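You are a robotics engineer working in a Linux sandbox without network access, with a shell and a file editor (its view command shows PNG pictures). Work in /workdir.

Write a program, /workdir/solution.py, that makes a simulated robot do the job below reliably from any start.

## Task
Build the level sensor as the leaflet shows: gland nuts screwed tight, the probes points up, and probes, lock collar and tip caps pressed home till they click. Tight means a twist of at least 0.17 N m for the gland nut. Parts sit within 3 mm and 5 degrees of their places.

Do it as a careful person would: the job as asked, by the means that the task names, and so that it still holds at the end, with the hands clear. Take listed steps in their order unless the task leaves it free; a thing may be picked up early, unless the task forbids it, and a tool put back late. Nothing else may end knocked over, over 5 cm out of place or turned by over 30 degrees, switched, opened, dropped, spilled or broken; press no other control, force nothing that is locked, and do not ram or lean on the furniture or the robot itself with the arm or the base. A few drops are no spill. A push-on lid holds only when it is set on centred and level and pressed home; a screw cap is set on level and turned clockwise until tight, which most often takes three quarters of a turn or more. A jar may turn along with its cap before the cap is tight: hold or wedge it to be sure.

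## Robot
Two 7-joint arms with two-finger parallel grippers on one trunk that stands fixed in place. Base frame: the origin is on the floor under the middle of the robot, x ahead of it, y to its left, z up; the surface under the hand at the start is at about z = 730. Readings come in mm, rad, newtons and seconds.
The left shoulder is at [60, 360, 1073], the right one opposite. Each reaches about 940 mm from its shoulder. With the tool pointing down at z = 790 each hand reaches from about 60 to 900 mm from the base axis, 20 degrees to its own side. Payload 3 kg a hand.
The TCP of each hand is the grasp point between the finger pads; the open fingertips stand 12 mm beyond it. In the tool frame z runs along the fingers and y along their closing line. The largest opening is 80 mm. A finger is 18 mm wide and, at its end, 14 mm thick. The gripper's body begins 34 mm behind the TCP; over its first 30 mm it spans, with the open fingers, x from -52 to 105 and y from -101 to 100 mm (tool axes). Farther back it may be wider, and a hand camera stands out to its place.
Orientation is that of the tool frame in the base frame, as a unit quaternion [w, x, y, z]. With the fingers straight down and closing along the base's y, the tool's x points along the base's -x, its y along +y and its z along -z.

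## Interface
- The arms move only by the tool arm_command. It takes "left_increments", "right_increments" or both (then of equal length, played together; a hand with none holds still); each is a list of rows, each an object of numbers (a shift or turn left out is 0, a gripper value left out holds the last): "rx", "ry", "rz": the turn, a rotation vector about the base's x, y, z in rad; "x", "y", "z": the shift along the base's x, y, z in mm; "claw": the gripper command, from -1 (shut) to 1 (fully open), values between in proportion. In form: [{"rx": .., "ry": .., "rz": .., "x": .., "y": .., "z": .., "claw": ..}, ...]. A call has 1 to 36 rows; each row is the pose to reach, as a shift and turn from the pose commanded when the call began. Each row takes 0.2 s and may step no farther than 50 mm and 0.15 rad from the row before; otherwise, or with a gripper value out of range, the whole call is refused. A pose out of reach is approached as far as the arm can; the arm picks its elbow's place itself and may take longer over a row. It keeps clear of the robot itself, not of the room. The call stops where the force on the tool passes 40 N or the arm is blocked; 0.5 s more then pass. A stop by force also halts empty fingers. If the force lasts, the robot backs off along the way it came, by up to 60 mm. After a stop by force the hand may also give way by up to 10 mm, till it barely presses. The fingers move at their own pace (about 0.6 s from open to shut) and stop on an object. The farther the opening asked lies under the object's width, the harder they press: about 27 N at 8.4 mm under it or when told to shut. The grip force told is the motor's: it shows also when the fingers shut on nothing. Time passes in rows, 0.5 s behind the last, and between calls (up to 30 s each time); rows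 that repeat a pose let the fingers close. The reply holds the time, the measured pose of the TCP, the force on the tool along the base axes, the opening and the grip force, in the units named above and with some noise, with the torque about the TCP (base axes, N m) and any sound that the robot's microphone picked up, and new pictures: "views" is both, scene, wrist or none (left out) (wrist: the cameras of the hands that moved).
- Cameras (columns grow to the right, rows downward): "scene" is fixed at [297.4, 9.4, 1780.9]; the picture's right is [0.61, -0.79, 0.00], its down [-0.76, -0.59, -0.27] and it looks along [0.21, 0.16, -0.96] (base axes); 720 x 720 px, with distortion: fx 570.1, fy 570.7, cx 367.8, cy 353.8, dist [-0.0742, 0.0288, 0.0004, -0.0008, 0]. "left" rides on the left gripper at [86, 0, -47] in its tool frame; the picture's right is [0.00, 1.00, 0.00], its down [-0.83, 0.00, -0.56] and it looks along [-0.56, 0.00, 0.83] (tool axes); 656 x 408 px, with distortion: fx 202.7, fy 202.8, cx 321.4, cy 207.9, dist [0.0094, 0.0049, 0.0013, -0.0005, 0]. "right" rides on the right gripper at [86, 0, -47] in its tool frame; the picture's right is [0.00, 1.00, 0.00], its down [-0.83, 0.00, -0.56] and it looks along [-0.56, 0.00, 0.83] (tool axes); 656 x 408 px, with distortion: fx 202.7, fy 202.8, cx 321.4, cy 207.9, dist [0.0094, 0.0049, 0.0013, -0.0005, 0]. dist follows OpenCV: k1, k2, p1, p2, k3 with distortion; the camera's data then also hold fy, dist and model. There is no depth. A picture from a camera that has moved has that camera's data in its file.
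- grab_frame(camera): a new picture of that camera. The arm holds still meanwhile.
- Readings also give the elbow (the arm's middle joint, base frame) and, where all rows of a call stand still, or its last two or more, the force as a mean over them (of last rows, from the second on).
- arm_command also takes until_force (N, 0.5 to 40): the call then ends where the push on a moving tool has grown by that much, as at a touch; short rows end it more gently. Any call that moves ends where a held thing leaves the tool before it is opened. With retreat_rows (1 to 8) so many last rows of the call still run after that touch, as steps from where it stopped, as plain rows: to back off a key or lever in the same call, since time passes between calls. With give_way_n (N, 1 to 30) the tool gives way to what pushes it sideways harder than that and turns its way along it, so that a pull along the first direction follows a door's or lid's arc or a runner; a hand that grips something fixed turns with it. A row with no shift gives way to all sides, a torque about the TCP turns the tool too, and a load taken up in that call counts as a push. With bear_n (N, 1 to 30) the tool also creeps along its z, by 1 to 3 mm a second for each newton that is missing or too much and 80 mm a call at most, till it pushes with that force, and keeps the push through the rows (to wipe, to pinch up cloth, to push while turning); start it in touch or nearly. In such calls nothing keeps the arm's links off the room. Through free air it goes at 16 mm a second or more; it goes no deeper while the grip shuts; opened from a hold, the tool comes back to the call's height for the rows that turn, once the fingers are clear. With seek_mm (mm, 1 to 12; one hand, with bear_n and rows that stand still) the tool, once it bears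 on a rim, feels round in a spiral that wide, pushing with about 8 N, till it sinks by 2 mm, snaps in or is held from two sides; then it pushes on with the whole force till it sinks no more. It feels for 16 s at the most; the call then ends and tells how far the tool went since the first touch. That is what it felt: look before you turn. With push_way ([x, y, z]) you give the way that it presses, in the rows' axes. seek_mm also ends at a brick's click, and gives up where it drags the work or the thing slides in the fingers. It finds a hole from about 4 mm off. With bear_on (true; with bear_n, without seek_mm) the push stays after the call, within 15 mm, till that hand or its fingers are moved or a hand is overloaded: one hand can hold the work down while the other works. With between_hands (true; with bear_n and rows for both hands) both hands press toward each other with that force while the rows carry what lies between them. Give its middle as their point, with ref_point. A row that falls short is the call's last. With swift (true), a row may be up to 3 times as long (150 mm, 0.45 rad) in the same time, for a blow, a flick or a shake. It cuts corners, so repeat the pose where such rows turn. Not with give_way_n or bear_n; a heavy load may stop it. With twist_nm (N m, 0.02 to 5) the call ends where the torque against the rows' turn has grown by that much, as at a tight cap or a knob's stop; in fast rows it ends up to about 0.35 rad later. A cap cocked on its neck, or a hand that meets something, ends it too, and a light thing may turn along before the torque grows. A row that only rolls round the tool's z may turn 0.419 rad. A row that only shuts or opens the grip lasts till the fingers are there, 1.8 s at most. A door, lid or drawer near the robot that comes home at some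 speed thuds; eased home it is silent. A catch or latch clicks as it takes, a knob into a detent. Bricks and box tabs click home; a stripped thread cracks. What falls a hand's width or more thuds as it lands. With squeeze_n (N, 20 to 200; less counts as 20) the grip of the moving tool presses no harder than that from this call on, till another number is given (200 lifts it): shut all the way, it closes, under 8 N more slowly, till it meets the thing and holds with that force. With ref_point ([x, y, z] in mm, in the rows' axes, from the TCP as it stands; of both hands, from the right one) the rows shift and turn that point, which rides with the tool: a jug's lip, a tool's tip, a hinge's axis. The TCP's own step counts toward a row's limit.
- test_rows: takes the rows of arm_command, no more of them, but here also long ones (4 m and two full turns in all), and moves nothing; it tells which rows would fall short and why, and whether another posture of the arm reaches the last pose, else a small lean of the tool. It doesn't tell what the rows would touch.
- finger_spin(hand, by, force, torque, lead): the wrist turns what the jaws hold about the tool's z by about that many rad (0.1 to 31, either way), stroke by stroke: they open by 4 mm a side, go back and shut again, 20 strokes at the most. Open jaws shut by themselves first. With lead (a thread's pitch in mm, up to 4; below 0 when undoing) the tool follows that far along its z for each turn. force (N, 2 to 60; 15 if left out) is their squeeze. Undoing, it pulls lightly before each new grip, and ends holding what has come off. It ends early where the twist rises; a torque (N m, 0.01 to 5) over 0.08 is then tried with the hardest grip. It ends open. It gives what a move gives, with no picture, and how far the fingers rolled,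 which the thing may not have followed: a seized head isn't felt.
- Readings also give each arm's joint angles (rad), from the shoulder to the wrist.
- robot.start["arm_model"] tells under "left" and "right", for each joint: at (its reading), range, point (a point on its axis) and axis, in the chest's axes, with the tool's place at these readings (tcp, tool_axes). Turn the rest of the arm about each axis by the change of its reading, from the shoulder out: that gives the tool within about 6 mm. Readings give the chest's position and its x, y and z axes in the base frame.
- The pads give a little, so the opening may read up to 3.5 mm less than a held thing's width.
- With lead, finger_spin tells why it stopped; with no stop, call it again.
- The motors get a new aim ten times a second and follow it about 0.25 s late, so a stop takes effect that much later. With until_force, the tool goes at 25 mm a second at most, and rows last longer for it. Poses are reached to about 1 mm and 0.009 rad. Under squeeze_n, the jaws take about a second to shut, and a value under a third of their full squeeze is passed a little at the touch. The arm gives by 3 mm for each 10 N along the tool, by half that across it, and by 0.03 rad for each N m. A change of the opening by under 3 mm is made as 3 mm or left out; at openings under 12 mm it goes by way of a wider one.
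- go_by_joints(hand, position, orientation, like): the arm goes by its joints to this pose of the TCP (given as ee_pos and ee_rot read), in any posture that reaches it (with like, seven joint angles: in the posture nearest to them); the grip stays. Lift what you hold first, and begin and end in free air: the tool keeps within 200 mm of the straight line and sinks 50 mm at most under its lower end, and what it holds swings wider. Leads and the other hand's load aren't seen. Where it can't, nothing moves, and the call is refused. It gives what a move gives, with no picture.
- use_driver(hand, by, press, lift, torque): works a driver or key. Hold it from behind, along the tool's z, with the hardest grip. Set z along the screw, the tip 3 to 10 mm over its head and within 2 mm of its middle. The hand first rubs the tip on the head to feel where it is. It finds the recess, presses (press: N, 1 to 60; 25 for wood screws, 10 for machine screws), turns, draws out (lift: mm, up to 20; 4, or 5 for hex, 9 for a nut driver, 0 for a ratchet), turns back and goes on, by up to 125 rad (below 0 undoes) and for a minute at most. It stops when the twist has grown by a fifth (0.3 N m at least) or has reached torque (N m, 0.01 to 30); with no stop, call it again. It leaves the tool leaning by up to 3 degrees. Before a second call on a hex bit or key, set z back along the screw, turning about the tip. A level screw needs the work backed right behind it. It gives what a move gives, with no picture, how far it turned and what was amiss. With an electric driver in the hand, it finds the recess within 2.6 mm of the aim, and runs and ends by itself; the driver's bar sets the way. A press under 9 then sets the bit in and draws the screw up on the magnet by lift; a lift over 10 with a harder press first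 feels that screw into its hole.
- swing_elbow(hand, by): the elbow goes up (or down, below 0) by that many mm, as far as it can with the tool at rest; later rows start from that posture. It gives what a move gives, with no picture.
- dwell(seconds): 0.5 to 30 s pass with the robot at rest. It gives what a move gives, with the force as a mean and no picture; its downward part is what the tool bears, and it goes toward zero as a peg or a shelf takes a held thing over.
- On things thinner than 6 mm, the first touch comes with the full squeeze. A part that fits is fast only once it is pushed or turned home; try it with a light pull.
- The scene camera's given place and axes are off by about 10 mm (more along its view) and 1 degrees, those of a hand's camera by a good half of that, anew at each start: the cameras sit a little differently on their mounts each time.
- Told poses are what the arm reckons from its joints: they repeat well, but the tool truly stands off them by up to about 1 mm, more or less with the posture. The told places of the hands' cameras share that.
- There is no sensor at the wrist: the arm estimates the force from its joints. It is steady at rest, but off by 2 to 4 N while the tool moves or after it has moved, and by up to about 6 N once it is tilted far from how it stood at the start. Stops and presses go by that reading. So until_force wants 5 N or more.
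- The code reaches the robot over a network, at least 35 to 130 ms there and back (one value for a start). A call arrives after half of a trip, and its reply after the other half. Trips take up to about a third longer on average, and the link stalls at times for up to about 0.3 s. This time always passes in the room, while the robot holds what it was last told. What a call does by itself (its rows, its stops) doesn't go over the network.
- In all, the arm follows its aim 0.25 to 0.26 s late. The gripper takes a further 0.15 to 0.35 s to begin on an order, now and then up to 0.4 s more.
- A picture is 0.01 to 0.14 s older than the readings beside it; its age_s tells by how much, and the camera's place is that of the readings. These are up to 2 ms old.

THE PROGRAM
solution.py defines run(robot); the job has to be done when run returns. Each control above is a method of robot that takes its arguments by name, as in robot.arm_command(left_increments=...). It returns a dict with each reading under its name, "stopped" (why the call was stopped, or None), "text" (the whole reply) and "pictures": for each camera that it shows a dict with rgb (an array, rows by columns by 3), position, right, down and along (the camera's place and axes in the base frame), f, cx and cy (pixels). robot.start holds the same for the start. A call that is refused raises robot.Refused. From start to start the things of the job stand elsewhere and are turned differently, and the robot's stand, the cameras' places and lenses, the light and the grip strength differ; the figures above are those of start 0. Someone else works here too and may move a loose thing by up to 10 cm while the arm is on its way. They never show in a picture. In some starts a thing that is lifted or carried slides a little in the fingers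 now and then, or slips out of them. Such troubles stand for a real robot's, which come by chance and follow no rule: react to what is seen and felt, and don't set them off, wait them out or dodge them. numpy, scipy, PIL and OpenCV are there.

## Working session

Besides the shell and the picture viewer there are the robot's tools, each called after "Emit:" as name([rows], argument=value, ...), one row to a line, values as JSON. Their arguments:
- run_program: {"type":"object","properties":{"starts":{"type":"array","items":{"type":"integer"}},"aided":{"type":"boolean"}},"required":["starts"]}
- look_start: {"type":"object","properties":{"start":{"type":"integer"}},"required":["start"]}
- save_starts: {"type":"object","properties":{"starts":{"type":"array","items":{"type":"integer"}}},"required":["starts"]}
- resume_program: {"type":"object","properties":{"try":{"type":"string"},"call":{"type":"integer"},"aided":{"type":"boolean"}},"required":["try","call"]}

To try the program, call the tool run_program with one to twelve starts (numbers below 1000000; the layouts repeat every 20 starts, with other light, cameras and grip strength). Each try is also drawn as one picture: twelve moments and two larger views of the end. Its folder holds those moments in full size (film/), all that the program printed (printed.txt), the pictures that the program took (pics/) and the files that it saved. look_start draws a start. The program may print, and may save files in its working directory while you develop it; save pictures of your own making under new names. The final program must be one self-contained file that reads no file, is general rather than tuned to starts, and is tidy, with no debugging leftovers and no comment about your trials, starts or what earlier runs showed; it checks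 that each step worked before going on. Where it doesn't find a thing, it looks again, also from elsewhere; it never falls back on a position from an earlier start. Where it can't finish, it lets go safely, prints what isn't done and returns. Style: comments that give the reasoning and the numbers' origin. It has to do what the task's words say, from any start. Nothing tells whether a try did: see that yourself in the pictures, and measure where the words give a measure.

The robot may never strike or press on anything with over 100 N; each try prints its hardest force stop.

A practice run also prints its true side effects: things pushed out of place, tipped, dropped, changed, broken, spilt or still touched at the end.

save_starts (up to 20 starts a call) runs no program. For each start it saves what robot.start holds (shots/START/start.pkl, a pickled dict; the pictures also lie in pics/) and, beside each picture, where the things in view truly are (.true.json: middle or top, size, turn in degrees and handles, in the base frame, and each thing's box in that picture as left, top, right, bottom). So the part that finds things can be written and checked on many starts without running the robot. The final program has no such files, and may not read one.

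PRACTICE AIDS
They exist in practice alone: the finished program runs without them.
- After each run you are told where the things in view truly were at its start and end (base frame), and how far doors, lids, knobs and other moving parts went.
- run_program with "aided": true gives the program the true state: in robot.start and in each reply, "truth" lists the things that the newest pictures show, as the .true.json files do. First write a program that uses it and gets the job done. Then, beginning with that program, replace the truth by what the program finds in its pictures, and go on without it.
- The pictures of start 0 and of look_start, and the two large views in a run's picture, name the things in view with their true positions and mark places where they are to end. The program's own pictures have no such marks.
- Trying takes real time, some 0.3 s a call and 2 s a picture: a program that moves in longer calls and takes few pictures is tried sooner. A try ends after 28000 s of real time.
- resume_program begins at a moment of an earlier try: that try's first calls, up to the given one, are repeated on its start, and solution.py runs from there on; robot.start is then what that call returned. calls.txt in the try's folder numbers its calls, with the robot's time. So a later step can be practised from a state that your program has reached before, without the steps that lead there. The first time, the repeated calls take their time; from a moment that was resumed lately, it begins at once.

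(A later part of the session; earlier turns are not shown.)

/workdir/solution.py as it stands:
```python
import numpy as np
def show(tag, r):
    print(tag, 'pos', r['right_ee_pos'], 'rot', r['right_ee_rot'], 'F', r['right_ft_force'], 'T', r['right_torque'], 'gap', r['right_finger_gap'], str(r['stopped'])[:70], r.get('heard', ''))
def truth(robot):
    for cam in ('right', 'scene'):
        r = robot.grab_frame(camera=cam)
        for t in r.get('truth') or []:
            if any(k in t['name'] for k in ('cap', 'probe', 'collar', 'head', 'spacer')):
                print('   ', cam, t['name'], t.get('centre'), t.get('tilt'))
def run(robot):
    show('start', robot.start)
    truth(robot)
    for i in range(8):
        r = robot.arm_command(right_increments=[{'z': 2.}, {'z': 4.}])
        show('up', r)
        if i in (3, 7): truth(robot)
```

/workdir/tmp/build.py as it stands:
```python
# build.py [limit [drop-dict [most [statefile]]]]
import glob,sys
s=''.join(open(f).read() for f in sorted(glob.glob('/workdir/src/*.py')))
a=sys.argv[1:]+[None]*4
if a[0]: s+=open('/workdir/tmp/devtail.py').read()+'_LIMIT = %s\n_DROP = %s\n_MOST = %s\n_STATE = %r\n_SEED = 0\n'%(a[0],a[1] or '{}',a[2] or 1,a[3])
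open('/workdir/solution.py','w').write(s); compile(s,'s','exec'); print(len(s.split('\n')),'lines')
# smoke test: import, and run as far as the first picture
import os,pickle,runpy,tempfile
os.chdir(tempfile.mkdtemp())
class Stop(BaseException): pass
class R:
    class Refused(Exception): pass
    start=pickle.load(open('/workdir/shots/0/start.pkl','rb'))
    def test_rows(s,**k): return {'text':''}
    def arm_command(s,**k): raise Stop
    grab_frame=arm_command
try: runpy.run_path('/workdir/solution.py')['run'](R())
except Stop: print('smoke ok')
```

```bash
cd /workdir && python tmp/build.py && cmp solution.py tmp/final_028.py; cat runs/030_start122/printed.txt | head -20; grep -c "did not click" runs/*/printed.txt | grep -v ":0"; echo; grep -c "did not go in" runs/*/printed.txt | grep -v ":0"
```

```text
2212 lines
smoke ok
start pos [467.7, 175.0, 968.4] rot [-0.335, 0.668, -0.506, -0.43] F [-0.1, 4.4, 30.2] T [-0.47, 0.02, 0.33] gap 10.5 None 
    right sensor head [457.0, 181.0, 762.0] 0
    right spacer bar [466.0, 181.0, 927.0] 0
    right ground probe [512.0, 181.0, 865.0] 0
    right tip cap [467.0, 179.0, 962.0] 13
    right ground probe [466.0, 181.0, 865.0] 0
    right tip cap [520.0, -189.0, 740.0] 127
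    right ground probe [420.0, 182.0, 865.0] 0
    right tip cap [420.0, 181.0, 960.0] 0
    scene sensor head [457.0, 181.0, 762.0] 0
    scene spacer bar [466.0, 181.0, 927.0] 0
    scene ground probe [512.0, 181.0, 865.0] 0
    scene tip cap [467.0, 179.0, 962.0] 13
    scene ground probe [466.0, 181.0, 865.0] 0
    scene tip cap [520.0, -189.0, 740.0] 127
    scene ground probe [420.0, 181.0, 865.0] 0
    scene tip cap [420.0, 181.0, 960.0] 0
up pos [467.5, 175.1, 968.1] rot [-0.334, 0.668, -0.507, -0.43] F [-0.1, 6.3, 22.4] T [-0.52, 0.0, 0.32] gap 10.5 None 
up pos [467.4, 174.7, 968.1] rot [-0.331, 0.668, -0.51, -0.429] F [0.8, 5.6, 12.3] T [-0.5, 0.01, 0.29] gap 10.5 None 
up pos [467.6, 173.7, 968.1] rot [-0.329, 0.668, -0.511, -0.428] F [1.0, 4.8, 4.6] T [-0.51, 0.01, 0.3] gap 10.5 None 
runs/017_start35/printed.txt:1
runs/018_start20/printed.txt:2
runs/018_start21/printed.txt:2
runs/018_start24/printed.txt:3
runs/018_start26/printed.txt:1
runs/018_start35/printed.txt:1
runs/018_start36/printed.txt:6
runs/020_start36/printed.txt:3
runs/021_start44/printed.txt:3
runs/023_start63/printed.txt:12
runs/023_start64/printed.txt:3
runs/023_start69/printed.txt:1
runs/023_start70/printed.txt:3
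runs/024_start97/printed.txt:3
runs/026_start80/printed.txt:5
runs/026_start86/printed.txt:3
runs/026_start96/printed.txt:3
runs/027_start91/printed.txt:3
runs/027_start94/printed.txt:1
runs/028_start103/printed.txt:1
runs/028_start109/printed.txt:3
runs/029_start122/printed.txt:1

runs/013_start37/printed.txt:1
runs/018_start26/printed.txt:4
runs/018_start28/printed.txt:3
runs/018_start30/printed.txt:2
runs/023_start68/printed.txt:2
runs/023_start69/printed.txt:1
runs/026_start96/printed.txt:1
runs/027_start89/printed.txt:1
runs/028_start100/printed.txt:1
runs/028_start108/printed.txt:2
runs/029_start121/printed.txt:1
```

```bash
cd /workdir && for f in $(grep -l "did not click" runs/*/log.txt); do echo "##### $f"; grep -v "test:" $f | grep -B9 -A7 "did not click" | cut -c1-190; done | head -230
```

```text
##### runs/017_start35/log.txt
 945.6 #495   look v092 left [690.8 550.2 944.6] -30 -0 q [-0.5  0.5  0.3  1.8 -0.2  0.9 -0.7]
 945.6 #495     fit(pick) 0.63 probe d [-0.  -0.1  0. ] 
 951.5 #500   take probe [690.5 550.4 842.5] t0 left gap 3.1 stance [691.  549.9 923.2] -30 -0 0 grip [  1.4   0.  180.2] up -0
 951.5 #500   offer 
 957.6 #504   look v093 left [482.2 134.1 993.9] -89 -0 q [-0.2 -0.1  0.7  2.4  0.1  0.8 -1.2]
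 957.6 #504   regard steady 0.54 z 0.00 free 0.00 dfoot [ 0.9  0.1 -0. ] dlean -0.1 err [  0.5 -27.5  19.2] truetilt 20
 957.6 #504     fit(track) 0.80 sensor head d [-0.1 -0.   0. ] 
 957.6 #504   track True [528.  134.8 730. ] 0.9 [array([ 46.6,  -0.4, 234.4]), array([  0.2,   1.6, 234.5])]
 964.3 #509   click 
 973.7 #514 MISHAP in click the probe on the outer stud did not click
 973.7 #514 == probe on the outer stud go 1 
 973.7 #514   offer 
 975.6 #518   look v094 left [482.  133.2 993.1] -89 -0 q [-0.2 -0.1  0.7  2.4  0.1  0.8 -1.2]
 975.6 #518   regard steady 0.60 z 0.00 free 0.00 dfoot [ 0.3 -0.4 -0. ] dlean 0.0 err [  0.3 -26.4  19.4] truetilt 19
 975.6 #518     fit(track) 0.80 sensor head d [-0.4 -0.1  0. ] 
 975.6 #518   track True [527.5 134.7 730. ] 1.0 [array([ 47. ,  -0.4, 234.4]), array([  0.6,   1.7, 234.5])]
 982.4 #523   click 
##### runs/018_start20/log.txt
1599.0 #1014   look v183 right [474.8 190.7 990.7] 121 0 q [ 0.9  0.5  0.   1.6 -0.   1.1 -1.2]
1599.0 #1014   regard steady 0.61 z 0.62 free 0.62 dfoot [-0.6 -0.1 -0. ] dlean -0.0 
1599.0 #1014     fit(track) 0.45 sensor head d [0.  4.7 0. ] 
1599.0 #1014   track True [474.6 193.6 730. ] 0.5 [array([ 46.1,   2.8, 234.8]), array([  0. ,   2.3, 234.5]), array([-46.5,   2.1, 234.8])]
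1602.0 #1018     arm_command 6 [474.7, 195.8, 979.0] [-0.3, 2.3, 3.7] 14.5 stopped in row 8 (right hand): TOUCH  
1607.9 #1023     arm_command 6 [473.6, 198.0, 979.1] [-0.7, 1.5, 3.8] 14.5 stopped in row 4 (right hand): TOUCH  
1613.0 #1028     arm_command 6 [473.9, 196.0, 979.2] [-1.5, 0.5, 3.3] 14.5 stopped in row 4 (right hand): TOUCH  
1620.3 #1033   click 
1624.4 #1036     arm_command 10.0 [475.2, 193.0, 945.9] [-1.1, -2.5, 2.2] 14.5 stopped in row 6 (right hand): TOUCH  
1629.3 #1038 MISHAP in click the lock collar in the middle did not click
1629.3 #1038 == lock collar in the middle go 3 
1629.3 #1038   offer 
1632.1 #1043   look v184 right [474.4 195.7 990.8] 121 -0 q [ 0.9  0.5  0.   1.5 -0.   1.1 -1.2]
1632.1 #1043   regard steady 0.59 z 0.62 free 0.62 dfoot [ 0.6  0.2 -0. ] dlean -0.0 
1632.1 #1043     fit(track) 0.44 sensor head d [-0.  -0.3  0. ] 
1632.1 #1043   track True [474.5 193.3 730. ] 0.8 [array([ 46.1,   2.8, 234.8]), array([  0. ,   2.6, 234.5]), array([-46.4,   2.7, 234.8])]
1636.1 #1048     arm_command 6 [474.3, 196.0, 979.1] [-0.2, 0.7, 1.8] 14.5 stopped in row 8 (right hand): TOUCH  
--
1648.6 #1059     arm_command 6 [473.9, 195.7, 978.9] [-1.3, 1.2, 1.7] 14.3 stopped in row 4 (right hand): TOUCH  
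1651.8 #1062     arm_command 6 [475.9, 194.7, 978.0] [-1.0, 0.2, 2.4] 14.3 stopped in row 5 (right hand): TOUCH  
1657.0 #1067     arm_command 6 [476.6, 196.2, 978.6] [-0.5, 0.7, 1.8] 14.3 stopped in row 5 (right hand): TOUCH  
1662.2 #1072     arm_command 6 [476.3, 197.7, 978.6] [-0.1, 1.3, 1.3] 14.3 stopped in row 5 (right hand): TOUCH  
1667.4 #1077     arm_command 6 [473.9, 199.0, 978.6] [-1.4, 0.8, 1.0] 14.3 stopped in row 5 (right hand): TOUCH  
1670.6 #1080     arm_command 6 [471.8, 197.2, 978.4] [-1.5, 1.5, 1.8] 14.3 stopped in row 4 (right hand): TOUCH  
1675.7 #1085     arm_command 6 [471.7, 196.4, 978.7] [-1.0, 0.7, 1.2] 14.3 stopped in row 5 (right hand): TOUCH  
1683.0 #1090   click 
1687.1 #1093     arm_command 12.0 [473.7, 193.6, 945.8] [1.0, -2.2, 1.5] 14.3 stopped in row 6 (right hand): TOUCH  
1692.2 #1095 MISHAP in click the lock collar in the middle did not click
1692.2 #1095 == lock collar in the middle go 4 
1692.2 #1095   set_down 
1699.4 #1100     arm_command 6 [425.8, -224.6, 744.2] [-1.2, -0.6, 4.0] 14.3 stopped in row 10 (right hand): TOUCH  
1703.1 #1101   release [ 425.  -225.3  744.1] 30 0
1703.1 #1101 == lock collar in the middle go 5 
1711.5 #1106   look v185 right [ 496.1  206.2 1019.6] 30 0 q [ 1.   0.6 -0.1  1.4  0.   1.2  0.4]
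1714.7 #1109   look v186 right [ 468.6  217.5 1020.8] 105 -0 q [ 0.8  0.5  0.2  1.4 -0.1  1.2 -0.8]
##### runs/018_start21/log.txt
1272.7 #775     fit(pick) 0.62 lock collar d [0.7 0.6 0. ] 
1278.5 #780   take lock collar [542.4 -56.4 744. ] t0 right gap 14.8 stance [542.9 -56.  753.2] 40 0 -0 grip [ 0.7  0.  14.2] up 0
1278.5 #780   offer 
1284.4 #785   look v116 right [521.9 190.6 991. ] 117 -0 q [ 0.3  0.8  0.9  1.4 -0.6  1.2 -0.9]
1284.4 #785   regard steady 0.49 z 0.56 free 0.55 dfoot [-0.  -0.3 -1.8] dlean -0.0 
1284.4 #785     fit(track) 0.90 sensor head d [ 0.  -0.8  0. ] 
1284.4 #785   track True [520.4 190.2 730. ] 179.1 [array([ 45.2,  -2.3, 234.6]), array([ -1.5,   0.5, 234.8]), array([-45.8,   1.9, 235.2])]
1291.0 #790   click 
1295.2 #793     arm_command 9.0 [522.1, 191.1, 944.7] [-2.2, -1.8, -3.7] 14.8 stopped in row 5 (right hand): TOUCH  
1299.8 #795 MISHAP in click the lock collar in the middle did not click
1299.8 #795 == lock collar in the middle go 1 
1299.8 #795   offer 
1302.5 #800   look v117 right [521.7 190.4 988.6] 116 0 q [ 0.3  0.8  0.8  1.4 -0.6  1.2 -0.9]
1302.5 #800   regard steady 0.55 z 0.56 free 0.56 dfoot [ 0.   0.1 -0.8] dlean 0.0 
1302.5 #800     fit(track) 0.90 sensor head d [-0.2  0.2  0. ] 
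1302.5 #800   track True [520.1 190.4 730. ] 179.0 [array([ 45. ,  -2.1, 234.6]), array([ -1.7,   0.7, 234.8]), array([-46.1,   2. , 235.2])]
1309.2 #805   click 
1313.3 #808     arm_command 10.0 [521.3, 189.6, 944.6] [-3.0, 0.1, 0.8] 14.8 stopped in row 3 (right hand): TOUCH  
1317.6 #810 MISHAP in click the lock collar in the middle did not click
1317.6 #810 == lock collar in the middle go 2 
1317.6 #810   set_down 
1324.6 #815     arm_command 6 [475.2, -224.1, 742.5] [-0.4, -1.1, -1.0] 14.8 stopped in row 9 (right hand): TOUCH  
1328.0 #816   release [ 475.2 -224.   742.5] 30 -0
1328.0 #816 == lock collar in the middle go 3 
1336.4 #821   look v118 right [ 541.8  202.8 1020.8] 30 0 q [ 0.4  0.8  0.7  1.2 -0.5  1.3  0.6]
1339.5 #824   look v119 right [ 513.5  214.8 1020.1] 105 0 q [ 0.3  0.8  0.9  1.2 -0.6  1.3 -0.6]
##### runs/018_start24/log.txt
1112.1 #595   take probe [824.9 418.8 731.6] t90 left gap 2.7 stance [821.2 416.5 742.4] -148 0 0 grip [-95.1   0.   11.6] up 90
1112.1 #595   offer 
1121.0 #600     swing_elbow 0 [517.9, 114.8, 908.3] [0.0, -0.3, 4.6] 2.7 None  
1123.0 #601   look v107 left [517.9 114.8 908.3] -89 90 q [-2.1 -0.9  2.8  1.6 -0.7  2.  -0.6]
1123.0 #601   regard steady 0.75 z 0.00 free 0.00 dfoot [-0.5  0.4  0.5] dlean -0.1 err [-0.3  0.9  3.1] truetilt 179
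1123.0 #601     fit(track) 0.76 sensor head d [ 1.  -0.3  0. ] 
1123.0 #601   track True [472.4 125.6 730. ] -179.5 [array([ 47.4,  -1.9, 234.5]), array([  1.3,   0.4, 234.6])]
1128.9 #605   click 
1130.3 #607     arm_command 17.0 [518.0, 114.8, 864.9] [-0.5, 1.0, 4.6] 2.7 stopped in row 9 (left hand): TOUCH  
1138.2 #610 MISHAP in click the probe on the outer stud did not click
1138.2 #610 == probe on the outer stud go 1 
1138.2 #610   offer 
1141.2 #615   look v108 left [518.4 114.2 908.7] -89 90 q [-1.7 -1.   2.4  1.6 -0.5  1.8 -0.8]
1141.2 #615   regard steady 0.74 z 0.00 free 0.00 dfoot [ 0.  -0.3  0.6] dlean -0.1 err [ -0.1   0.8 -10.5] truetilt 179
1141.2 #615     fit(track) 0.76 sensor head d [-0.3  0.4  0. ] 
1141.2 #615   track True [472.2 126.  730. ] -179.4 [array([ 47.1,  -1.6, 234.5]), array([  1. ,   0.9, 234.6])]
1148.0 #620   click 
1157.6 #625 MISHAP in click the probe on the outer stud did not click
1157.6 #625 == probe on the outer stud go 2 
1157.6 #625   offer 
1160.5 #630   look v109 left [518.6 114.9 908.3] -89 90 q [-1.7 -1.   2.4  1.6 -0.5  1.8 -0.8]
1160.5 #630   regard steady 0.65 z 0.00 free 0.00 dfoot [0.  0.4 0.8] dlean -0.1 err [ -0.5   2.1 -17.8] truetilt 179
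1160.5 #630     fit(track) 0.76 sensor head d [ 0.3 -0.2  0. ] 
1160.5 #630   track True [472.4 125.8 730. ] -179.4 [array([ 47.4,  -1.7, 234.5]), array([  1.3,   0.7, 234.6])]
1167.4 #635   click 
1176.9 #640 MISHAP in click the probe on the outer stud did not click
1176.9 #640 == probe on the outer stud go 3 
1176.9 #640   set_down 
1183.9 #645     arm_command 6 [704.4, 27.6, 742.7] [0.2, 1.7, 0.8] 2.7 stopped in row 10 (left hand): TOUCH  
1187.8 #646   release [704.3  27.5 742.6] -30 -1
1187.8 #646 == probe on the outer stud go 4 
1195.3 #651   look v110 left [ 494.   113.4 1018.6] -30 0 q [-1.3  0.3  1.9  2.3 -0.3  1.   0.2]
1198.5 #654   look v111 left [ 465.9  101.5 1020.7] -105 -0 q [-1.2  0.5  1.8  2.3 -0.6  1.1 -0.8]
##### runs/018_start26/log.txt
2035.3 #1032 MISHAP in click the probe on the outer stud stuck on its way
2035.3 #1032 == probe on the outer stud go 16 
2035.3 #1032   offer 
2038.3 #1037   look v141 left [372.3 110.8 929.4] -97 90 q [-1.4 -0.7  2.4  2.  -0.5  1.8 -0.6]
2038.3 #1037   regard steady 0.68 z 0.00 free 0.00 dfoot [ 0.  -0.3  0.2] dlean -0.0 err [-1.1  0.7 -2.3] truetilt 1
2038.3 #1037     fit(track) 0.04 sensor head d [-1.8 -3.   0. ] 
2038.3 #1037   track False [419.1 114.4 730. ] -7.5 [array([ 47.7,   0.1, 234.2]), array([  1.2,  -0. , 234.3])]
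2044.3 #1041   click 
2044.3 #1042     arm_command 8 [372.4, 110.9, 898.1] [-2.5, -1.6, 1.1] 2.8 stopped in row 4 (left hand): TOUCH  
2054.8 #1046 MISHAP in click the probe on the outer stud did not click
2054.8 #1046 == probe on the outer stud go 17 
2054.8 #1046   set_down 
2064.2 #1051     arm_command 6 [457.6, 234.5, 744.1] [-0.8, -2.2, 1.3] 2.8 stopped in row 9 (left hand): TOUCH  
2067.8 #1052   release [457.6 234.5 744.1] -60 -0
2067.8 #1052 == probe on the outer stud go 18 
2075.4 #1057   look v142 left [ 430.9   91.9 1019.3] -60 0 q [-1.5  0.4  2.2  2.4 -0.4  1.  -0.1]
2078.7 #1060     swing_elbow 0 [402.2, 96.7, 1019.4] [-0.1, -1.4, -0.2] 79.9 None  
##### runs/018_start35/log.txt
1050.0 #601     arm_command 6 [474.0, 133.6, 981.6] [0.5, -0.2, -0.2] 3.1 stopped in row 3 (left hand): TOUCH  
1054.9 #606     arm_command 6 [475.5, 133.1, 981.4] [-0.4, 0.3, 0.4] 3.1 stopped in row 4 (left hand): TOUCH  
1059.9 #611     arm_command 6 [477.5, 133.4, 981.3] [-0.9, -0.6, 0.6] 3.1 stopped in row 3 (left hand): TOUCH  
1064.8 #616     arm_command 6 [478.6, 135.3, 981.5] [0.9, 0.1, 0.1] 3.1 stopped in row 4 (left hand): TOUCH  
1069.8 #621     arm_command 6 [478.4, 137.4, 981.4] [-0.7, 0.7, 1.0] 3.1 stopped in row 4 (left hand): TOUCH  
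1076.7 #626   click 
1078.1 #628     arm_command 18.0 [476.7, 137.9, 951.2] [-0.8, 0.8, 1.7] 3.1 stopped in row 9 (left hand): TOUCH  
1080.4 #629     arm_command 21.0 [477.2, 138.0, 950.7] [-0.9, -0.2, 0.4] 3.1 stopped in row 7 (left hand): TOUCH  
1082.5 #630     arm_command 28.0 [478.7, 137.7, 950.1] [-2.4, -0.1, 0.6] 3.1 stopped in row 9 (left hand): TOUCH  
1086.1 #631 MISHAP in click the probe on the outer stud did not click
1086.1 #631 == probe on the outer stud go 1 
1086.1 #631   offer 
1088.9 #636   look v097 left [474.1 136.4 993.3] -88 -1 q [-0.7 -0.3  1.1  2.4  0.4  0.9 -1.3]
1088.9 #636   regard steady 0.76 z 0.00 free 0.00 dfoot [ 0.   0.4 -0. ] dlean 0.0 err [-0.  -0.1  0.4] truetilt 0
1088.9 #636     fit(track) 0.84 sensor head d [1.1 0.7 0. ] 
1088.9 #636   track True [520.7 138.5 730. ] 0.9 [array([ 46.5,   0.3, 234.2]), array([  0.6,  -2.6, 234.3])]
1095.6 #641   click 
##### runs/018_start36/log.txt
1163.1 #570     arm_command 6 [529.0, 135.1, 980.6] [-1.7, 1.3, 1.4] 3.2 stopped in row 4 (left hand): TOUCH  
1168.2 #575     arm_command 6 [528.9, 137.3, 980.8] [-0.1, 0.6, 2.3] 3.2 stopped in row 5 (left hand): TOUCH  
1173.4 #580     arm_command 6 [527.8, 137.9, 980.8] [0.4, 0.7, 1.9] 3.2 stopped in row 4 (left hand): TOUCH  
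1178.4 #585     arm_command 6 [526.2, 136.3, 980.7] [-0.4, 0.0, 3.0] 3.2 stopped in row 4 (left hand): TOUCH  
1183.5 #590     arm_command 6 [526.5, 135.5, 980.8] [0.1, 2.2, 1.8] 3.2 stopped in row 4 (left hand): TOUCH  
1190.6 #595   click 
1192.0 #597     arm_command 18.0 [528.0, 132.4, 950.8] [-1.1, 2.0, 3.6] 3.2 stopped in row 9 (left hand): TOUCH  
1194.3 #598     arm_command 22.0 [528.6, 132.7, 950.1] [-1.0, -0.2, 5.4] 3.2 stopped in row 8 (left hand): TOUCH  
1196.5 #599     arm_command 25.0 [528.7, 132.4, 949.0] [-1.8, 2.8, 4.8] 3.2 stopped in row 9 (left hand): TOUCH  
1200.3 #600 MISHAP in click the probe in the middle did not click
1200.3 #600 == probe in the middle go 2 
1200.3 #600   offer 
1203.2 #605   look v105 left [527.  135.8 993.6] -90 2 q [-0.5  0.   1.   2.3 -0.1  0.9 -1.1]
1203.2 #605   regard steady 0.87 z 0.00 free 0.00 dfoot [-0.4  0.3 -0. ] dlean -0.0 err [-0.  -1.8 -0. ] truetilt 1
1203.2 #605     fit(track) 0.85 sensor head d [ 0.1 -0.2  0. ] 
1203.2 #605   track True [527.2 136.4 730. ] 0.7 [array([ 46.9,   0.9, 234.2])]
1207.2 #610     arm_command 6 [525.3, 136.7, 980.7] [-0.3, 0.2, 3.1] 3.2 stopped in row 7 (left hand): TOUCH  
--
1561.4 #886   look v148 right [527.9 130.9 990.6] 121 0 q [ 1.   0.5 -0.2  1.6  0.1  1.1 -1.3]
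1561.4 #886   regard steady 0.55 z 0.56 free 0.57 dfoot [-0.4 -0.3 -0. ] dlean -0.0 
1561.4 #886     fit(track) 0.63 sensor head d [-0.2 -0.4  0. ] 
1561.4 #886   track True [527.6 135.8 730. ] 0.9 [array([ 46. ,   0.6, 234.8]), array([  0.6,  -4.8, 235.2]), array([-44.8,   1.5, 234.6])]
1565.5 #891     arm_command 6 [528.7, 131.0, 977.7] [-1.1, 1.1, -0.3] 14.1 stopped in row 9 (right hand): TOUCH  
1571.5 #896     arm_command 6 [527.4, 131.7, 977.8] [-1.2, 0.3, 2.3] 14.1 stopped in row 4 (right hand): TOUCH  
1575.8 #900     arm_command 6 [527.1, 131.1, 977.3] [-1.7, 1.2, 0.4] 14.1 stopped in row 5 (right hand): TOUCH  
1583.0 #905   click 
1587.2 #908     arm_command 13.0 [528.7, 128.6, 944.6] [-0.8, 2.0, 0.7] 14.1 stopped in row 6 (right hand): TOUCH  
1592.4 #910 MISHAP in click the lock collar in the middle did not click
1592.4 #910 == lock collar in the middle go 1 
1592.4 #910   offer 
1595.2 #915   look v149 right [527.7 131.3 990.1] 120 0 q [ 0.9  0.5 -0.1  1.6  0.1  1.  -1.3]
1595.2 #915   regard steady 0.43 z 0.41 free 0.56 dfoot [ 2.4 -0.  -2. ] dlean 0.0 
1595.2 #915     fit(track) 0.60 sensor head d [-0.2  0.2  0. ] 
1595.2 #915   track True [527.4 136.  730. ] 0.7 [array([ 46.2,   0.6, 234.8]), array([  0.8,  -5. , 235.2]), array([-44.6,   1.1, 234.6])]
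1599.3 #920     arm_command 6 [526.2, 133.0, 977.3] [-2.3, 1.7, 0.7] 14.1 stopped in row 8 (right hand): TOUCH  
1604.1 #924     arm_command 6 [526.7, 135.0, 977.4] [-2.6, 1.7, 1.4] 14.1 stopped in row 5 (right hand): TOUCH  
1609.4 #929     arm_command 6 [525.3, 132.7, 977.3] [0.4, 1.3, 0.7] 14.1 stopped in row 5 (right hand): TOUCH  
1614.7 #932   click 
1620.6 #936     arm_command 6.0 [526.6, 130.7, 944.6] [-0.2, -0.7, 1.4] 14.1 stopped in row 4 (right hand): TOUCH  
1623.3 #937 MISHAP in click the lock collar in the middle did not click
1623.3 #937 == lock collar in the middle go 2 
1623.3 #937   set_down 
1630.5 #942     arm_command 6 [477.5, -324.1, 742.6] [-2.1, 0.7, 1.2] 14.1 stopped in row 9 (right hand): TOUCH  
1634.2 #943   release [ 477.5 -324.   742.6] -0 0
1634.2 #943 == lock collar in the middle go 3 
1642.8 #948   look v150 right [ 552.4  136.9 1019.8] -0 0 q [ 1.1  0.5 -0.4  1.5  0.2  1.2  0.7]
1646.0 #951   look v151 right [ 534.2  159.3 1020.8] 75 -0 q [ 1.   0.5 -0.2  1.5  0.1  1.2 -0.5]
--
1667.2 #965     fit(pick) 0.77 lock collar d [0.2 0.5 0. ] 
1673.3 #970   take lock collar [ 477.2 -323.4  735. ] t0 right gap 14.4 stance [ 477.2 -323.5  743.7] 80 0 0 grip [-0.1  0.  13.7] up 0
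1673.3 #970   offer 
1681.0 #975   look v156 right [528.8 131.7 991. ] 122 -0 q [ 1.   0.5 -0.2  1.6  0.1  1.1 -1.4]
1681.0 #975   regard steady 0.56 z 0.56 free 0.56 dfoot [-0.1 -0.3 -0. ] dlean 0.0 
1681.0 #975     fit(track) 0.52 sensor head d [-0.5 -0.   0. ] 
1681.0 #975   track True [527.3 136.7 730. ] 0.6 [array([ 45.9,   2.3, 234.7]), array([  0.9,  -5.7, 235.2]), array([-45.1,   0.5, 234.7])]
1687.8 #980   click 
1691.9 #983     arm_command 13.0 [529.3, 130.3, 944.6] [-1.2, 0.2, 0.7] 14.1 stopped in row 6 (right hand): TOUCH  
1697.1 #985 MISHAP in click the lock collar in the middle did not click
1697.1 #985 == lock collar in the middle go 4 
1697.1 #985   offer 
1701.5 #990   look v157 right [527.3 130.6 990.2] 62 0 q [ 1.1  0.5 -0.4  1.6  0.2  1.1 -0.4]
1701.5 #990   regard steady 0.68 z 0.67 free 0.70 dfoot [-1.2  0.  -0.2] dlean 0.0 
1701.5 #990     fit(track) 0.71 sensor head d [ 0.7 -0.7  0. ] 
1701.5 #990   track True [528.  136.1 730. ] 0.7 [array([ 45.3,   2.9, 234.7]), array([  0.2,  -5. , 235.2]), array([-45.8,   1.3, 234.7])]
1708.3 #995   click 
1712.5 #998     arm_command 12.0 [528.5, 130.1, 944.5] [-1.1, 0.1, 0.7] 14.1 stopped in row 6 (right hand): TOUCH  
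1717.6 #1000 MISHAP in click the lock collar in the middle did not click
1717.6 #1000 == lock collar in the middle go 5 
1717.6 #1000   set_down 
1725.0 #1005     arm_command 6 [473.6, -324.8, 742.7] [-1.9, 1.9, 0.5] 14.1 stopped in row 10 (right hand): TOUCH  
1728.6 #1006   release [ 473.7 -324.7  742.6] -0 -0
1728.6 #1006 == lock collar in the middle go 6 
1737.6 #1011   look v158 right [ 553.2  136.5 1020.1] -0 0 q [ 1.1  0.6 -0.4  1.5  0.2  1.2  0.7]
1740.8 #1014   look v159 right [ 534.6  159.5 1020.9] 75 0 q [ 1.   0.5 -0.2  1.4  0.1  1.2 -0.5]
--
1987.4 #1201     fit(pick) 0.70 tip cap d [0.1 0.4 0. ] 
1993.3 #1206   take tip cap [ 471.4 -327.5  735.8] t90 right gap 10.6 stance [ 471.5 -316.3  745.1] 89 48 -0 grip [ 8.   0.  22.7] up -42
1993.3 #1206   offer 
```

```bash
cd /workdir && grep -h "did not click" runs/02[3-9]*/printed.txt | sed 's/ in the middle\| on the.*//; s/ did not click.//' | sort | uniq -c; for f in $(grep -l "did not click" runs/02[3-9]*/log.txt); do echo "##### $f"; grep -v "test:" $f | python -c "
import sys
L=sys.stdin.read().split('\n')
for i,l in enumerate(L):
    if 'did not click' in l:
        j=i
        while 'regard' not in L[j]: j-=1
        print(L[j][6:150])
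        k=i
        while not L[k].rstrip().endswith(' click') or 'MISHAP' in L[k]: k-=1
        for x in L[k+1:i+1]: print(x[6:150].replace('stopped in row','r').replace('arm_command',''))
"; done | head -150
```

```text
      2 Trying again: the lock collar
     33 Trying again: the probe
      3 Trying again: the probe at the cable gland
      3 Trying again: the tip cap
      1 Trying again: the tip cap at the cable gland
##### runs/023_start63/log.txt
 #649   regard steady 0.77 z 0.00 free 0.00 dfoot [ 0.  -0.1  0.1] dlean -0.1 err [-0.4 -0.6  2.9] truetilt 180
 #655      8 [476.6, 97.4, 868.1] [3.1, 0.5, 1.4] 2.7 r 3 (left hand): TOUCH  
 #656 MISHAP in click the probe in the middle did not click
 #661   regard steady 0.77 z 0.00 free 0.00 dfoot [0.  0.1 0.2] dlean -0.1 err [-0.3 -0.2  2.3] truetilt 180
 #667      8 [477.2, 97.6, 867.9] [2.4, -0.4, 1.5] 2.7 r 3 (left hand): TOUCH  
 #668 MISHAP in click the probe in the middle did not click
 #673   regard steady 0.80 z 0.00 free 0.00 dfoot [-0.   0.3  0.4] dlean 0.0 err [ 0.  -0.2  2.7] truetilt 179
 #679      8 [477.5, 97.1, 867.7] [2.5, 0.1, 1.7] 2.7 r 4 (left hand): TOUCH  
 #680 MISHAP in click the probe in the middle did not click
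 #721   regard steady 0.88 z 0.00 free 0.00 dfoot [-0.3  0.4 -0. ] dlean -0.0 err [ 0.2 -1.   0. ] truetilt 0
 #725      8 [475.4, 114.1, 963.3] [1.2, -0.6, 2.2] 3.4 r 4 (left hand): TOUCH  
 #726 MISHAP in click the probe in the middle did not click
 #731   regard steady 0.86 z 0.00 free 0.00 dfoot [ 0.   0.2 -0. ] dlean -0.0 err [-0.  -0.5 -0.2] truetilt 0
 #736      8 [475.7, 114.9, 963.1] [2.8, -0.1, 2.3] 3.4 r 4 (left hand): TOUCH  
 #737 MISHAP in click the probe in the middle did not click
 #742   regard steady 0.84 z 0.00 free 0.00 dfoot [-0.  -0.2  0. ] dlean -0.0 err [ 0.3 -0.5 -0.2] truetilt 0
 #748      8 [476.8, 114.5, 963.1] [1.0, -1.9, 3.4] 3.4 r 4 (left hand): TOUCH  
 #749 MISHAP in click the probe in the middle did not click
 #850   regard steady 0.88 z 0.00 free 0.00 dfoot [0.  0.5 0.2] dlean -0.0 err [1.1 0.2 0.2] truetilt 0
 #853      8 [475.5, 105.2, 969.3] [2.9, 0.0, 3.3] 2.7 r 4 (left hand): TOUCH  
 #854 MISHAP in click the probe in the middle did not click
 #859   regard steady 0.93 z 0.00 free 0.00 dfoot [0. 0. 0.] dlean -0.0 err [1.  0.5 0.3] truetilt 0
 #865      8 [475.7, 104.2, 968.7] [3.1, 1.3, 1.8] 2.7 r 4 (left hand): TOUCH  
 #866 MISHAP in click the probe in the middle did not click
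 #871   regard steady 0.89 z 0.00 free 0.00 dfoot [-0.  -0.4 -0.1] dlean -0.0 err [0.1 0.2 0.2] truetilt 0
 #877      8 [475.9, 105.0, 968.7] [3.6, -0.3, 2.5] 2.7 r 4 (left hand): TOUCH  
 #878 MISHAP in click the probe in the middle did not click
 #1073   regard steady 0.88 z 0.00 free 0.00 dfoot [0.  0.2 0.4] dlean -0.0 err [ 0.5  0.2 -0.5] truetilt 0
 #1079      8 [479.7, 103.3, 945.9] [5.1, 0.2, 0.9] 2.7 r 4 (left hand): TOUCH  
 #1080 MISHAP in click the probe in the middle did not click
 #1085   regard steady 0.84 z 0.00 free 0.00 dfoot [0.  0.3 0.4] dlean -0.0 err [ 0.4  1.  -1.2] truetilt 0
 #1089      8 [478.3, 105.1, 945.7] [3.4, 0.4, 3.8] 2.7 r 4 (left hand): TOUCH  
 #1090 MISHAP in click the probe in the middle did not click
 #1095   regard steady 0.85 z 0.00 free 0.00 dfoot [ 0.  -0.1  0.3] dlean -0.0 err [ 0.7  1.2 -1.1] truetilt 1
 #1101      8 [478.2, 104.7, 945.5] [3.4, 0.4, 0.9] 2.7 r 4 (left hand): TOUCH  
 #1102 MISHAP in click the probe in the middle did not click
##### runs/023_start64/log.txt
 #460   regard steady 0.75 z 0.00 free 0.00 dfoot [-0.   0.2 -0.3] dlean -0.1 err [ 0.6 -0.2  2.7] truetilt 179
 #468      17.0 [423.1, 121.1, 865.8] [2.5, -0.2, 1.4] 2.6 r 11 (left hand): TOUCH  
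 #471 MISHAP in click the probe at the cable gland did not click
 #476   regard steady 0.68 z 0.00 free 0.00 dfoot [0.  0.3 0.1] dlean -0.0 err [  0.5  -0.7 -10.9] truetilt 179
 #486 MISHAP in click the probe at the cable gland did not click
 #491   regard steady 0.67 z 0.00 free 0.00 dfoot [ 0.  -0.5  0.8] dlean 0.1 err [  0.5   0.7 -17.9] truetilt 180
 #501 MISHAP in click the probe at the cable gland did not click
##### runs/023_start69/log.txt
 #1401   regard steady 0.14 z 0.32 free 0.47 dfoot [-6.9  0.4  1.8] dlean 0.0 err [-1.7  0.9  6.8] truetilt 178
 #1420 MISHAP in click the tip cap on the outer stud did not click
##### runs/023_start70/log.txt
 #565   regard steady 0.74 z 0.00 free 0.00 dfoot [ 0.1 -0.1  0.9] dlean -0.0 err [-0.4 -0.6  0.6] truetilt 179
 #572      17.0 [418.1, 211.2, 872.0] [-1.4, 2.7, -2.8] 3.1 r 10 (left hand): TOUCH  
 #575 MISHAP in click the probe in the middle did not click
 #580   regard steady 0.73 z 0.00 free 0.00 dfoot [ 0.  -0.2  0.1] dlean -0.0 err [ -0.7  -0.6 -10.2] truetilt 180
 #590 MISHAP in click the probe in the middle did not click
 #595   regard steady 0.67 z 0.00 free 0.00 dfoot [ 0.   0.7 -0. ] dlean -0.1 err [  0.3  -0.2 -18.6] truetilt 180
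 #605 MISHAP in click the probe in the middle did not click
##### runs/024_start97/log.txt
 #605   regard steady 0.65 z 0.00 free 0.00 dfoot [0.  0.  0.1] dlean -0.0 err [-0.  -1.3  2.9] truetilt 179
 #610      18.0 [566.3, 132.7, 883.4] [-4.1, -2.5, 2.4] 2.8 r 11 (left hand): TOUCH  
 #613 MISHAP in click the probe on the outer stud did not click
 #618   regard steady 0.62 z 0.00 free 0.00 dfoot [0.1 0.4 0.3] dlean -0.1 err [  0.2   0.2 -10.5] truetilt 180
 #625 MISHAP in click the probe on the outer stud did not click
 #630   regard steady 0.62 z 0.00 free 0.00 dfoot [ 0.  -0.2  0. ] dlean -0.1 err [ -0.1   0.1 -18.1] truetilt 180
 #640 MISHAP in click the probe on the outer stud did not click
##### runs/026_start80/log.txt
 #930   regard steady 0.41 z 0.00 free 0.00 dfoot [-0.  -0.1  0.3] dlean 0.1 err [16.9 -9.6 55.5] truetilt 26
 #936      8 [416.6, 186.3, 859.7] [-8.6, 5.4, -0.6] 3.1 r 5 (right hand): TOUCH  
 #937      19.0 [416.9, 187.4, 850.9] [-7.6, 5.5, -3.0] 3.1 r 10 (right hand): TOUCH  
 #939      14.0 [416.9, 188.1, 844.9] [-6.8, 4.4, 1.2] 3.1 r 6 (right hand): TOUCH  
 #940 MISHAP in click the probe on the outer stud did not click
 #945   regard steady 0.32 z 0.00 free 0.00 dfoot [-0.   0.5  0.2] dlean 0.1 err [ 21.4 -12.8  52.3] truetilt 34
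 #952      17.0 [416.6, 189.7, 846.4] [-5.6, 2.4, -1.9] 3.1 r 12 (right hand): TOUCH  
 #954      13.0 [417.5, 190.4, 845.2] [-5.4, 3.3, 0.3] 3.1 r 5 (right hand): TOUCH  
 #955 MISHAP in click the probe on the outer stud did not click
 #960   regard steady 0.39 z 0.00 free 0.00 dfoot [-0.  -0.   0.1] dlean 0.1 err [ 21.2 -11.9  52.5] truetilt 34
 #966      9.0 [417.9, 189.3, 845.6] [-7.0, 2.9, -0.5] 2.7 r 4 (right hand): TOUCH  
 #968 MISHAP in click the probe on the outer stud did not click
 #1447   regard steady 0.52 z 0.57 free 0.58 dfoot [ 0.   0.1 -1.2] dlean 0.0 
 #1459      9.0 [476.4, 185.1, 944.7] [-3.9, -0.2, 2.6] 15.2 r 3 (right hand): TOUCH  
 #1461 MISHAP in click the lock collar in the middle did not click
 #1466   regard steady 0.02 z 0.55 free 0.57 dfoot [ 0.   0.1 -3.4] dlean -0.0 
 #1474      7.0 [476.3, 185.3, 944.8] [-3.2, 0.0, 1.8] 15.2 r 4 (right hand): TOUCH  
 #1476 MISHAP in click the lock collar in the middle did not click
##### runs/026_start86/log.txt
 #572   regard steady 0.46 z 0.00 free 0.00 dfoot [-0.4  0.7 -0. ] dlean 0.0 err [ -4.1 -12.1  22.3] truetilt 9
 #649 MISHAP in click the probe in the middle did not click
 #654   regard steady 0.35 z 0.00 free 0.00 dfoot [ 0.2 -1.6 -0. ] dlean -0.0 err [ -1.3 -22.6  19.5] truetilt 14
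 #664 MISHAP in click the probe in the middle did not click
 #669   regard steady 0.35 z 0.00 free 0.00 dfoot [-0.3 -0.4 -0. ] dlean -0.0 err [ 12.  -22.3  18.7] truetilt 16
 #679 MISHAP in click the probe in the middle did not click
##### runs/026_start96/log.txt
 #602   regard steady 0.65 z 0.00 free 0.00 dfoot [-0.1  0.1  0.3] dlean -0.0 err [ 0.4  0.6 -0.6] truetilt 180
 #609      18.0 [521.3, 135.6, 930.0] [-2.0, 0.9, 2.7] 3.0 r 12 (left hand): TOUCH  
 #610      22.0 [521.5, 135.7, 930.0] [-3.2, 0.5, 2.3] 3.0 r 6 (left hand): TOUCH  
 #612 MISHAP in click the probe in the middle did not click
 #617   regard steady 0.69 z 0.00 free 0.00 dfoot [-0.1  0.1  0.4] dlean -0.0 err [ 0.7  0.9 -1.4] truetilt 179
 #624      18.0 [520.6, 136.2, 930.2] [-2.3, 0.1, 3.3] 3.0 r 12 (left hand): TOUCH  
 #625      23.0 [520.6, 136.0, 930.2] [-2.3, 0.3, 2.9] 3.0 r 6 (left hand): TOUCH  
 #627 MISHAP in click the probe in the middle did not click
 #632   regard steady 0.75 z 0.00 free 0.00 dfoot [-0.1 -0.1  0.2] dlean -0.0 err [ 0.6  1.2 -0.9] truetilt 180
 #639      17.0 [521.3, 134.8, 930.1] [-3.1, -0.4, 1.9] 3.0 r 12 (left hand): TOUCH  
 #641      7.0 [521.3, 135.1, 930.0] [-2.1, -0.4, 3.4] 3.0 r 4 (left hand): TOUCH  
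 #642 MISHAP in click the probe in the middle did not click
##### runs/027_start91/log.txt
 #860   regard steady 0.84 z 0.00 free 0.00 dfoot [-0.2  0.1  0. ] dlean -0.0 err [-0.4 -1.6 -0.5] truetilt 1
 #946      8 [471.1, 178.6, 967.6] [-1.3, 1.1, -0.9] 3.5 r 3 (left hand): TOUCH  
 #947      0 [470.7, 178.7, 997.2] [0.3, -0.7, -0.9] 3.5 None pop 
 #947 MISHAP in click the probe in the middle did not click
 #952   regard steady 0.74 z 0.00 free 0.00 dfoot [ 0.1 -0.5 -0. ] dlean -0.0 err [-0.5 -5.7 -0.8] truetilt 4
 #991      8 [474.5, 178.0, 970.6] [-0.3, 1.0, 1.7] 3.5 r 3 (left hand): TOUCH  
 #992 MISHAP in click the probe in the middle did not click
 #997   regard steady 0.74 z 0.00 free 0.00 dfoot [0.3 0.3 0. ] dlean -0.1 err [-0.1 -6.6 -0.9] truetilt 5
 #1003      8 [473.4, 176.9, 969.7] [0.5, 0.2, 0.2] 3.5 r 3 (left hand): TOUCH  
 #1004 MISHAP in click the probe in the middle did not click
##### runs/027_start94/log.txt
 #975   regard steady 0.62 z 0.59 free 0.64 dfoot [ 0.   0.  -0.8] dlean 0.0 err [ 1.9 -1.3 -4.3] truetilt 8
 #982      12.0 [470.3, 142.0, 949.7] [0.5, -0.4, 0.0] 10.6 r 6 (right hand): TOUCH  
 #984      0 [469.5, 141.7, 977.3] [0.1, 0.5, -0.6] 10.6 None pop 
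 #984 MISHAP in click the tip cap at the cable gland did not click
```

```bash
cd /workdir && cat > solution.py <<'E'
import numpy as np
def show(tag, r):
    print(tag, 'pos', r['right_ee_pos'], 'F', r['right_ft_force'], 'gap', r['right_finger_gap'], str(r['stopped'])[:40], r.get('heard', ''))
    return r
def truth(robot):
    r = robot.grab_frame(camera='right')
    print('   ', [(t['name'], t.get('centre'), t.get('tilt')) for t in r.get('truth') or [] if any(k in t['name'] for k in ('cap', 'probe', 'head')) and abs(t['centre'][0] - 462) < 15])
def run(robot):
    for i in range(8):
        r = show('up', robot.arm_command(right_increments=[{'z': 7.}]))
        if 'pop' in str(r.get('heard')): break
    truth(robot)
    for f in (18, 23, 28):
        d = max(r['right_ee_pos'][2] - 966, 0) + 8
        r = show('down', robot.arm_command(right_increments=[{'z': -float(z)} for z in np.linspace(0, d, int(d / 1.5) + 2)[1:]], until_force=max(f - r['right_ft_force'][2], 5)))
    truth(robot)
    r = show('ease', robot.arm_command(right_increments=[{'z': max((r['right_ft_force'][2] - 4) * 0.15 * 1.4, 0.1)}]))
    r = show('open', robot.arm_command(right_increments=[{'claw': 20 / 40 - 1}]))
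    truth(robot)
    r = show('up', robot.arm_command(right_increments=[{'z': 15.}, {'z': 30.}]))
    truth(robot)
E
```

```text
(no output)
```

Emit:
resume_program(try="029_start122", call=985, aided=true)

```text
start 122: the program ran to its end; ended at 1617 s after 13 calls; force stops 0; side effects: none; picture: runs/031_start122/film.png
truly, at the start (base frame, mm): sensor head middle [574.0, 221.0, 762.0], turned 107.0 degrees; flange gasket middle [493.0, 565.0, 753.0], turned -90.0 degrees; mounting plate middle [565.0, 565.0, 753.0], turned -90.0 degrees; yellow sleeve middle [645.0, -90.0, 800.0], turned -90.0 degrees; red sleeve middle [645.0, -145.0, 800.0], turned -90.0 degrees; green sleeve middle [645.0, -35.0, 800.0], turned -90.0 degrees; spacer bar middle [575.0, -15.0, 755.0], turned -90.0 degrees; gland nut middle [657.0, 35.0, 748.0], turned 75.0 degrees; ground probe middle [639.0, 650.0, 842.0], turned -90.0 degrees; tip cap middle [527.0, -119.0, 745.0], turned -25.0 degrees; gland nut middle [491.0, 16.0, 748.0], turned -109.0 degrees; ground probe middle [639.0, 600.0, 842.0], turned -90.0 degrees; tip cap middle [521.0, -188.0, 740.0], turned -84.0 degrees; gland nut middle [700.0, -146.0, 742.0], turned 94.0 degrees; ground probe middle [639.0, 550.0, 842.0], turned -90.0 degrees; tip cap middle [465.0, -65.0, 745.0], turned 7.0 degrees
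truly, at the end (base frame, mm): sensor head middle [457.0, 181.0, 762.0], turned 179.0 degrees; flange gasket middle [466.0, 181.0, 776.0], turned 0.0 degrees; mounting plate middle [467.0, 181.0, 780.0], turned 0.0 degrees; yellow sleeve middle [512.0, 180.0, 862.0], turned -34.0 degrees; red sleeve middle [466.0, 181.0, 862.0], turned -50.0 degrees; green sleeve middle [420.0, 181.0, 862.0], turned -136.0 degrees; spacer bar middle [466.0, 181.0, 927.0], turned 0.0 degrees; gland nut middle [466.0, 181.0, 792.0], turned -148.0 degrees; ground probe middle [512.0, 180.0, 865.0], turned -150.0 degrees; tip cap middle [466.0, 181.0, 961.0], turned -97.0 degrees; gland nut middle [420.0, 181.0, 792.0], turned -125.0 degrees; ground probe middle [466.0, 181.0, 865.0], turned -148.0 degrees; tip cap middle [520.0, -189.0, 740.0], turned -90.0 degrees; gland nut middle [512.0, 180.0, 792.0], turned -146.0 degrees; ground probe middle [420.0, 181.0, 865.0], turned -165.0 degrees; tip cap middle [420.0, 181.0, 960.0], turned -42.0 degrees
up pos [467.4, 175.0, 968.1] F [1.9, 6.5, 16.1] gap 10.5 None 
up pos [467.3, 173.5, 968.6] F [0.9, 4.3, 1.6] gap 10.5 None 
up pos [467.3, 173.9, 977.4] F [0.4, 2.8, 4.0] gap 10.5 None pop
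    [('sensor head', [457.0, 181.0, 762.0], 0), ('tip cap', [467.0, 178.0, 971.0], 12), ('ground probe', [466.0, 180.0, 874.0], 0)]
down pos [467.5, 174.3, 972.0] F [1.7, 3.2, 5.3] gap 10.5 stopped in row 9 (right hand): the force 
down pos [467.4, 174.5, 968.2] F [1.2, 3.8, 5.0] gap 10.5 stopped in row 10 (right hand): the forc snap
down pos [467.4, 175.0, 967.6] F [0.6, 6.5, 23.7] gap 10.5 None 
    [('sensor head', [457.0, 181.0, 762.0], 0), ('tip cap', [467.0, 179.0, 962.0], 12), ('ground probe', [466.0, 181.0, 865.0], 0)]
ease pos [467.4, 174.8, 967.4] F [1.3, 6.1, 16.8] gap 10.5 None 
open pos [467.3, 175.4, 967.5] F [2.7, 1.1, 2.0] gap 20.7 None 
    [('sensor head', [457.0, 181.0, 762.0], 0), ('tip cap', [466.0, 181.0, 961.0], 0), ('ground probe', [466.0, 181.0, 865.0], 0)]
up pos [467.8, 172.7, 991.8] F [1.3, 0.2, 0.5] gap 20.7 None 
    [('sensor head', [457.0, 181.0, 762.0], 0), ('tip cap', [466.0, 181.0, 961.0], 0), ('ground probe', [466.0, 181.0, 865.0], 0)]
```

```bash
cd /workdir && python tmp/build.py && cat runs/031_start122/printed.txt
```

```text
2212 lines
smoke ok
up pos [467.4, 175.0, 968.1] F [1.9, 6.5, 16.1] gap 10.5 None 
up pos [467.3, 173.5, 968.6] F [0.9, 4.3, 1.6] gap 10.5 None 
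up pos [467.3, 173.9, 977.4] F [0.4, 2.8, 4.0] gap 10.5 None pop
    [('sensor head', [457.0, 181.0, 762.0], 0), ('tip cap', [467.0, 178.0, 971.0], 12), ('ground probe', [466.0, 180.0, 874.0], 0)]
down pos [467.5, 174.3, 972.0] F [1.7, 3.2, 5.3] gap 10.5 stopped in row 9 (right hand): the force 
down pos [467.4, 174.5, 968.2] F [1.2, 3.8, 5.0] gap 10.5 stopped in row 10 (right hand): the forc snap
down pos [467.4, 175.0, 967.6] F [0.6, 6.5, 23.7] gap 10.5 None 
    [('sensor head', [457.0, 181.0, 762.0], 0), ('tip cap', [467.0, 179.0, 962.0], 12), ('ground probe', [466.0, 181.0, 865.0], 0)]
ease pos [467.4, 174.8, 967.4] F [1.3, 6.1, 16.8] gap 10.5 None 
open pos [467.3, 175.4, 967.5] F [2.7, 1.1, 2.0] gap 20.7 None 
    [('sensor head', [457.0, 181.0, 762.0], 0), ('tip cap', [466.0, 181.0, 961.0], 0), ('ground probe', [466.0, 181.0, 865.0], 0)]
up pos [467.8, 172.7, 991.8] F [1.3, 0.2, 0.5] gap 20.7 None 
    [('sensor head', [457.0, 181.0, 762.0], 0), ('tip cap', [466.0, 181.0, 961.0], 0), ('ground probe', [466.0, 181.0, 865.0], 0)]
```

```bash
cd /workdir && cmp solution.py tmp/final_028.py && echo "solution = final_028"; grep -n "def jams\|def press" src/70_job.py; cat tmp/ed.py; ls runs | tail -3; ls -d tmp/src_v*
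```

```text
solution = final_028
def sub(p,old,new,n=1):
    s=open(p).read(); assert s.count(old)>=1,(p,old); open(p,'w').write(s.replace(old,new) if n==0 else s.replace(old,new,n))
def between(p,a,b,new):
    s=open(p).read(); i=s.index(a); j=s.index(b,i); open(p,'w').write(s[:i]+new+s[j:])
G,I,T,S,H,V,J=['/workdir/src/%s.py'%n for n in ('10_geometry','20_sight','30_things','40_scene','50_hand','60_survey','70_job')]
D='/workdir/tmp/devtail.py'
W,K='/workdir/src/65_work.py','/workdir/src/68_holds.py'
029_start123
030_start122
031_start122
tmp/src_v1
tmp/src_v2
tmp/src_v3
tmp/src_v3a
tmp/src_v4
tmp/src_v5
```

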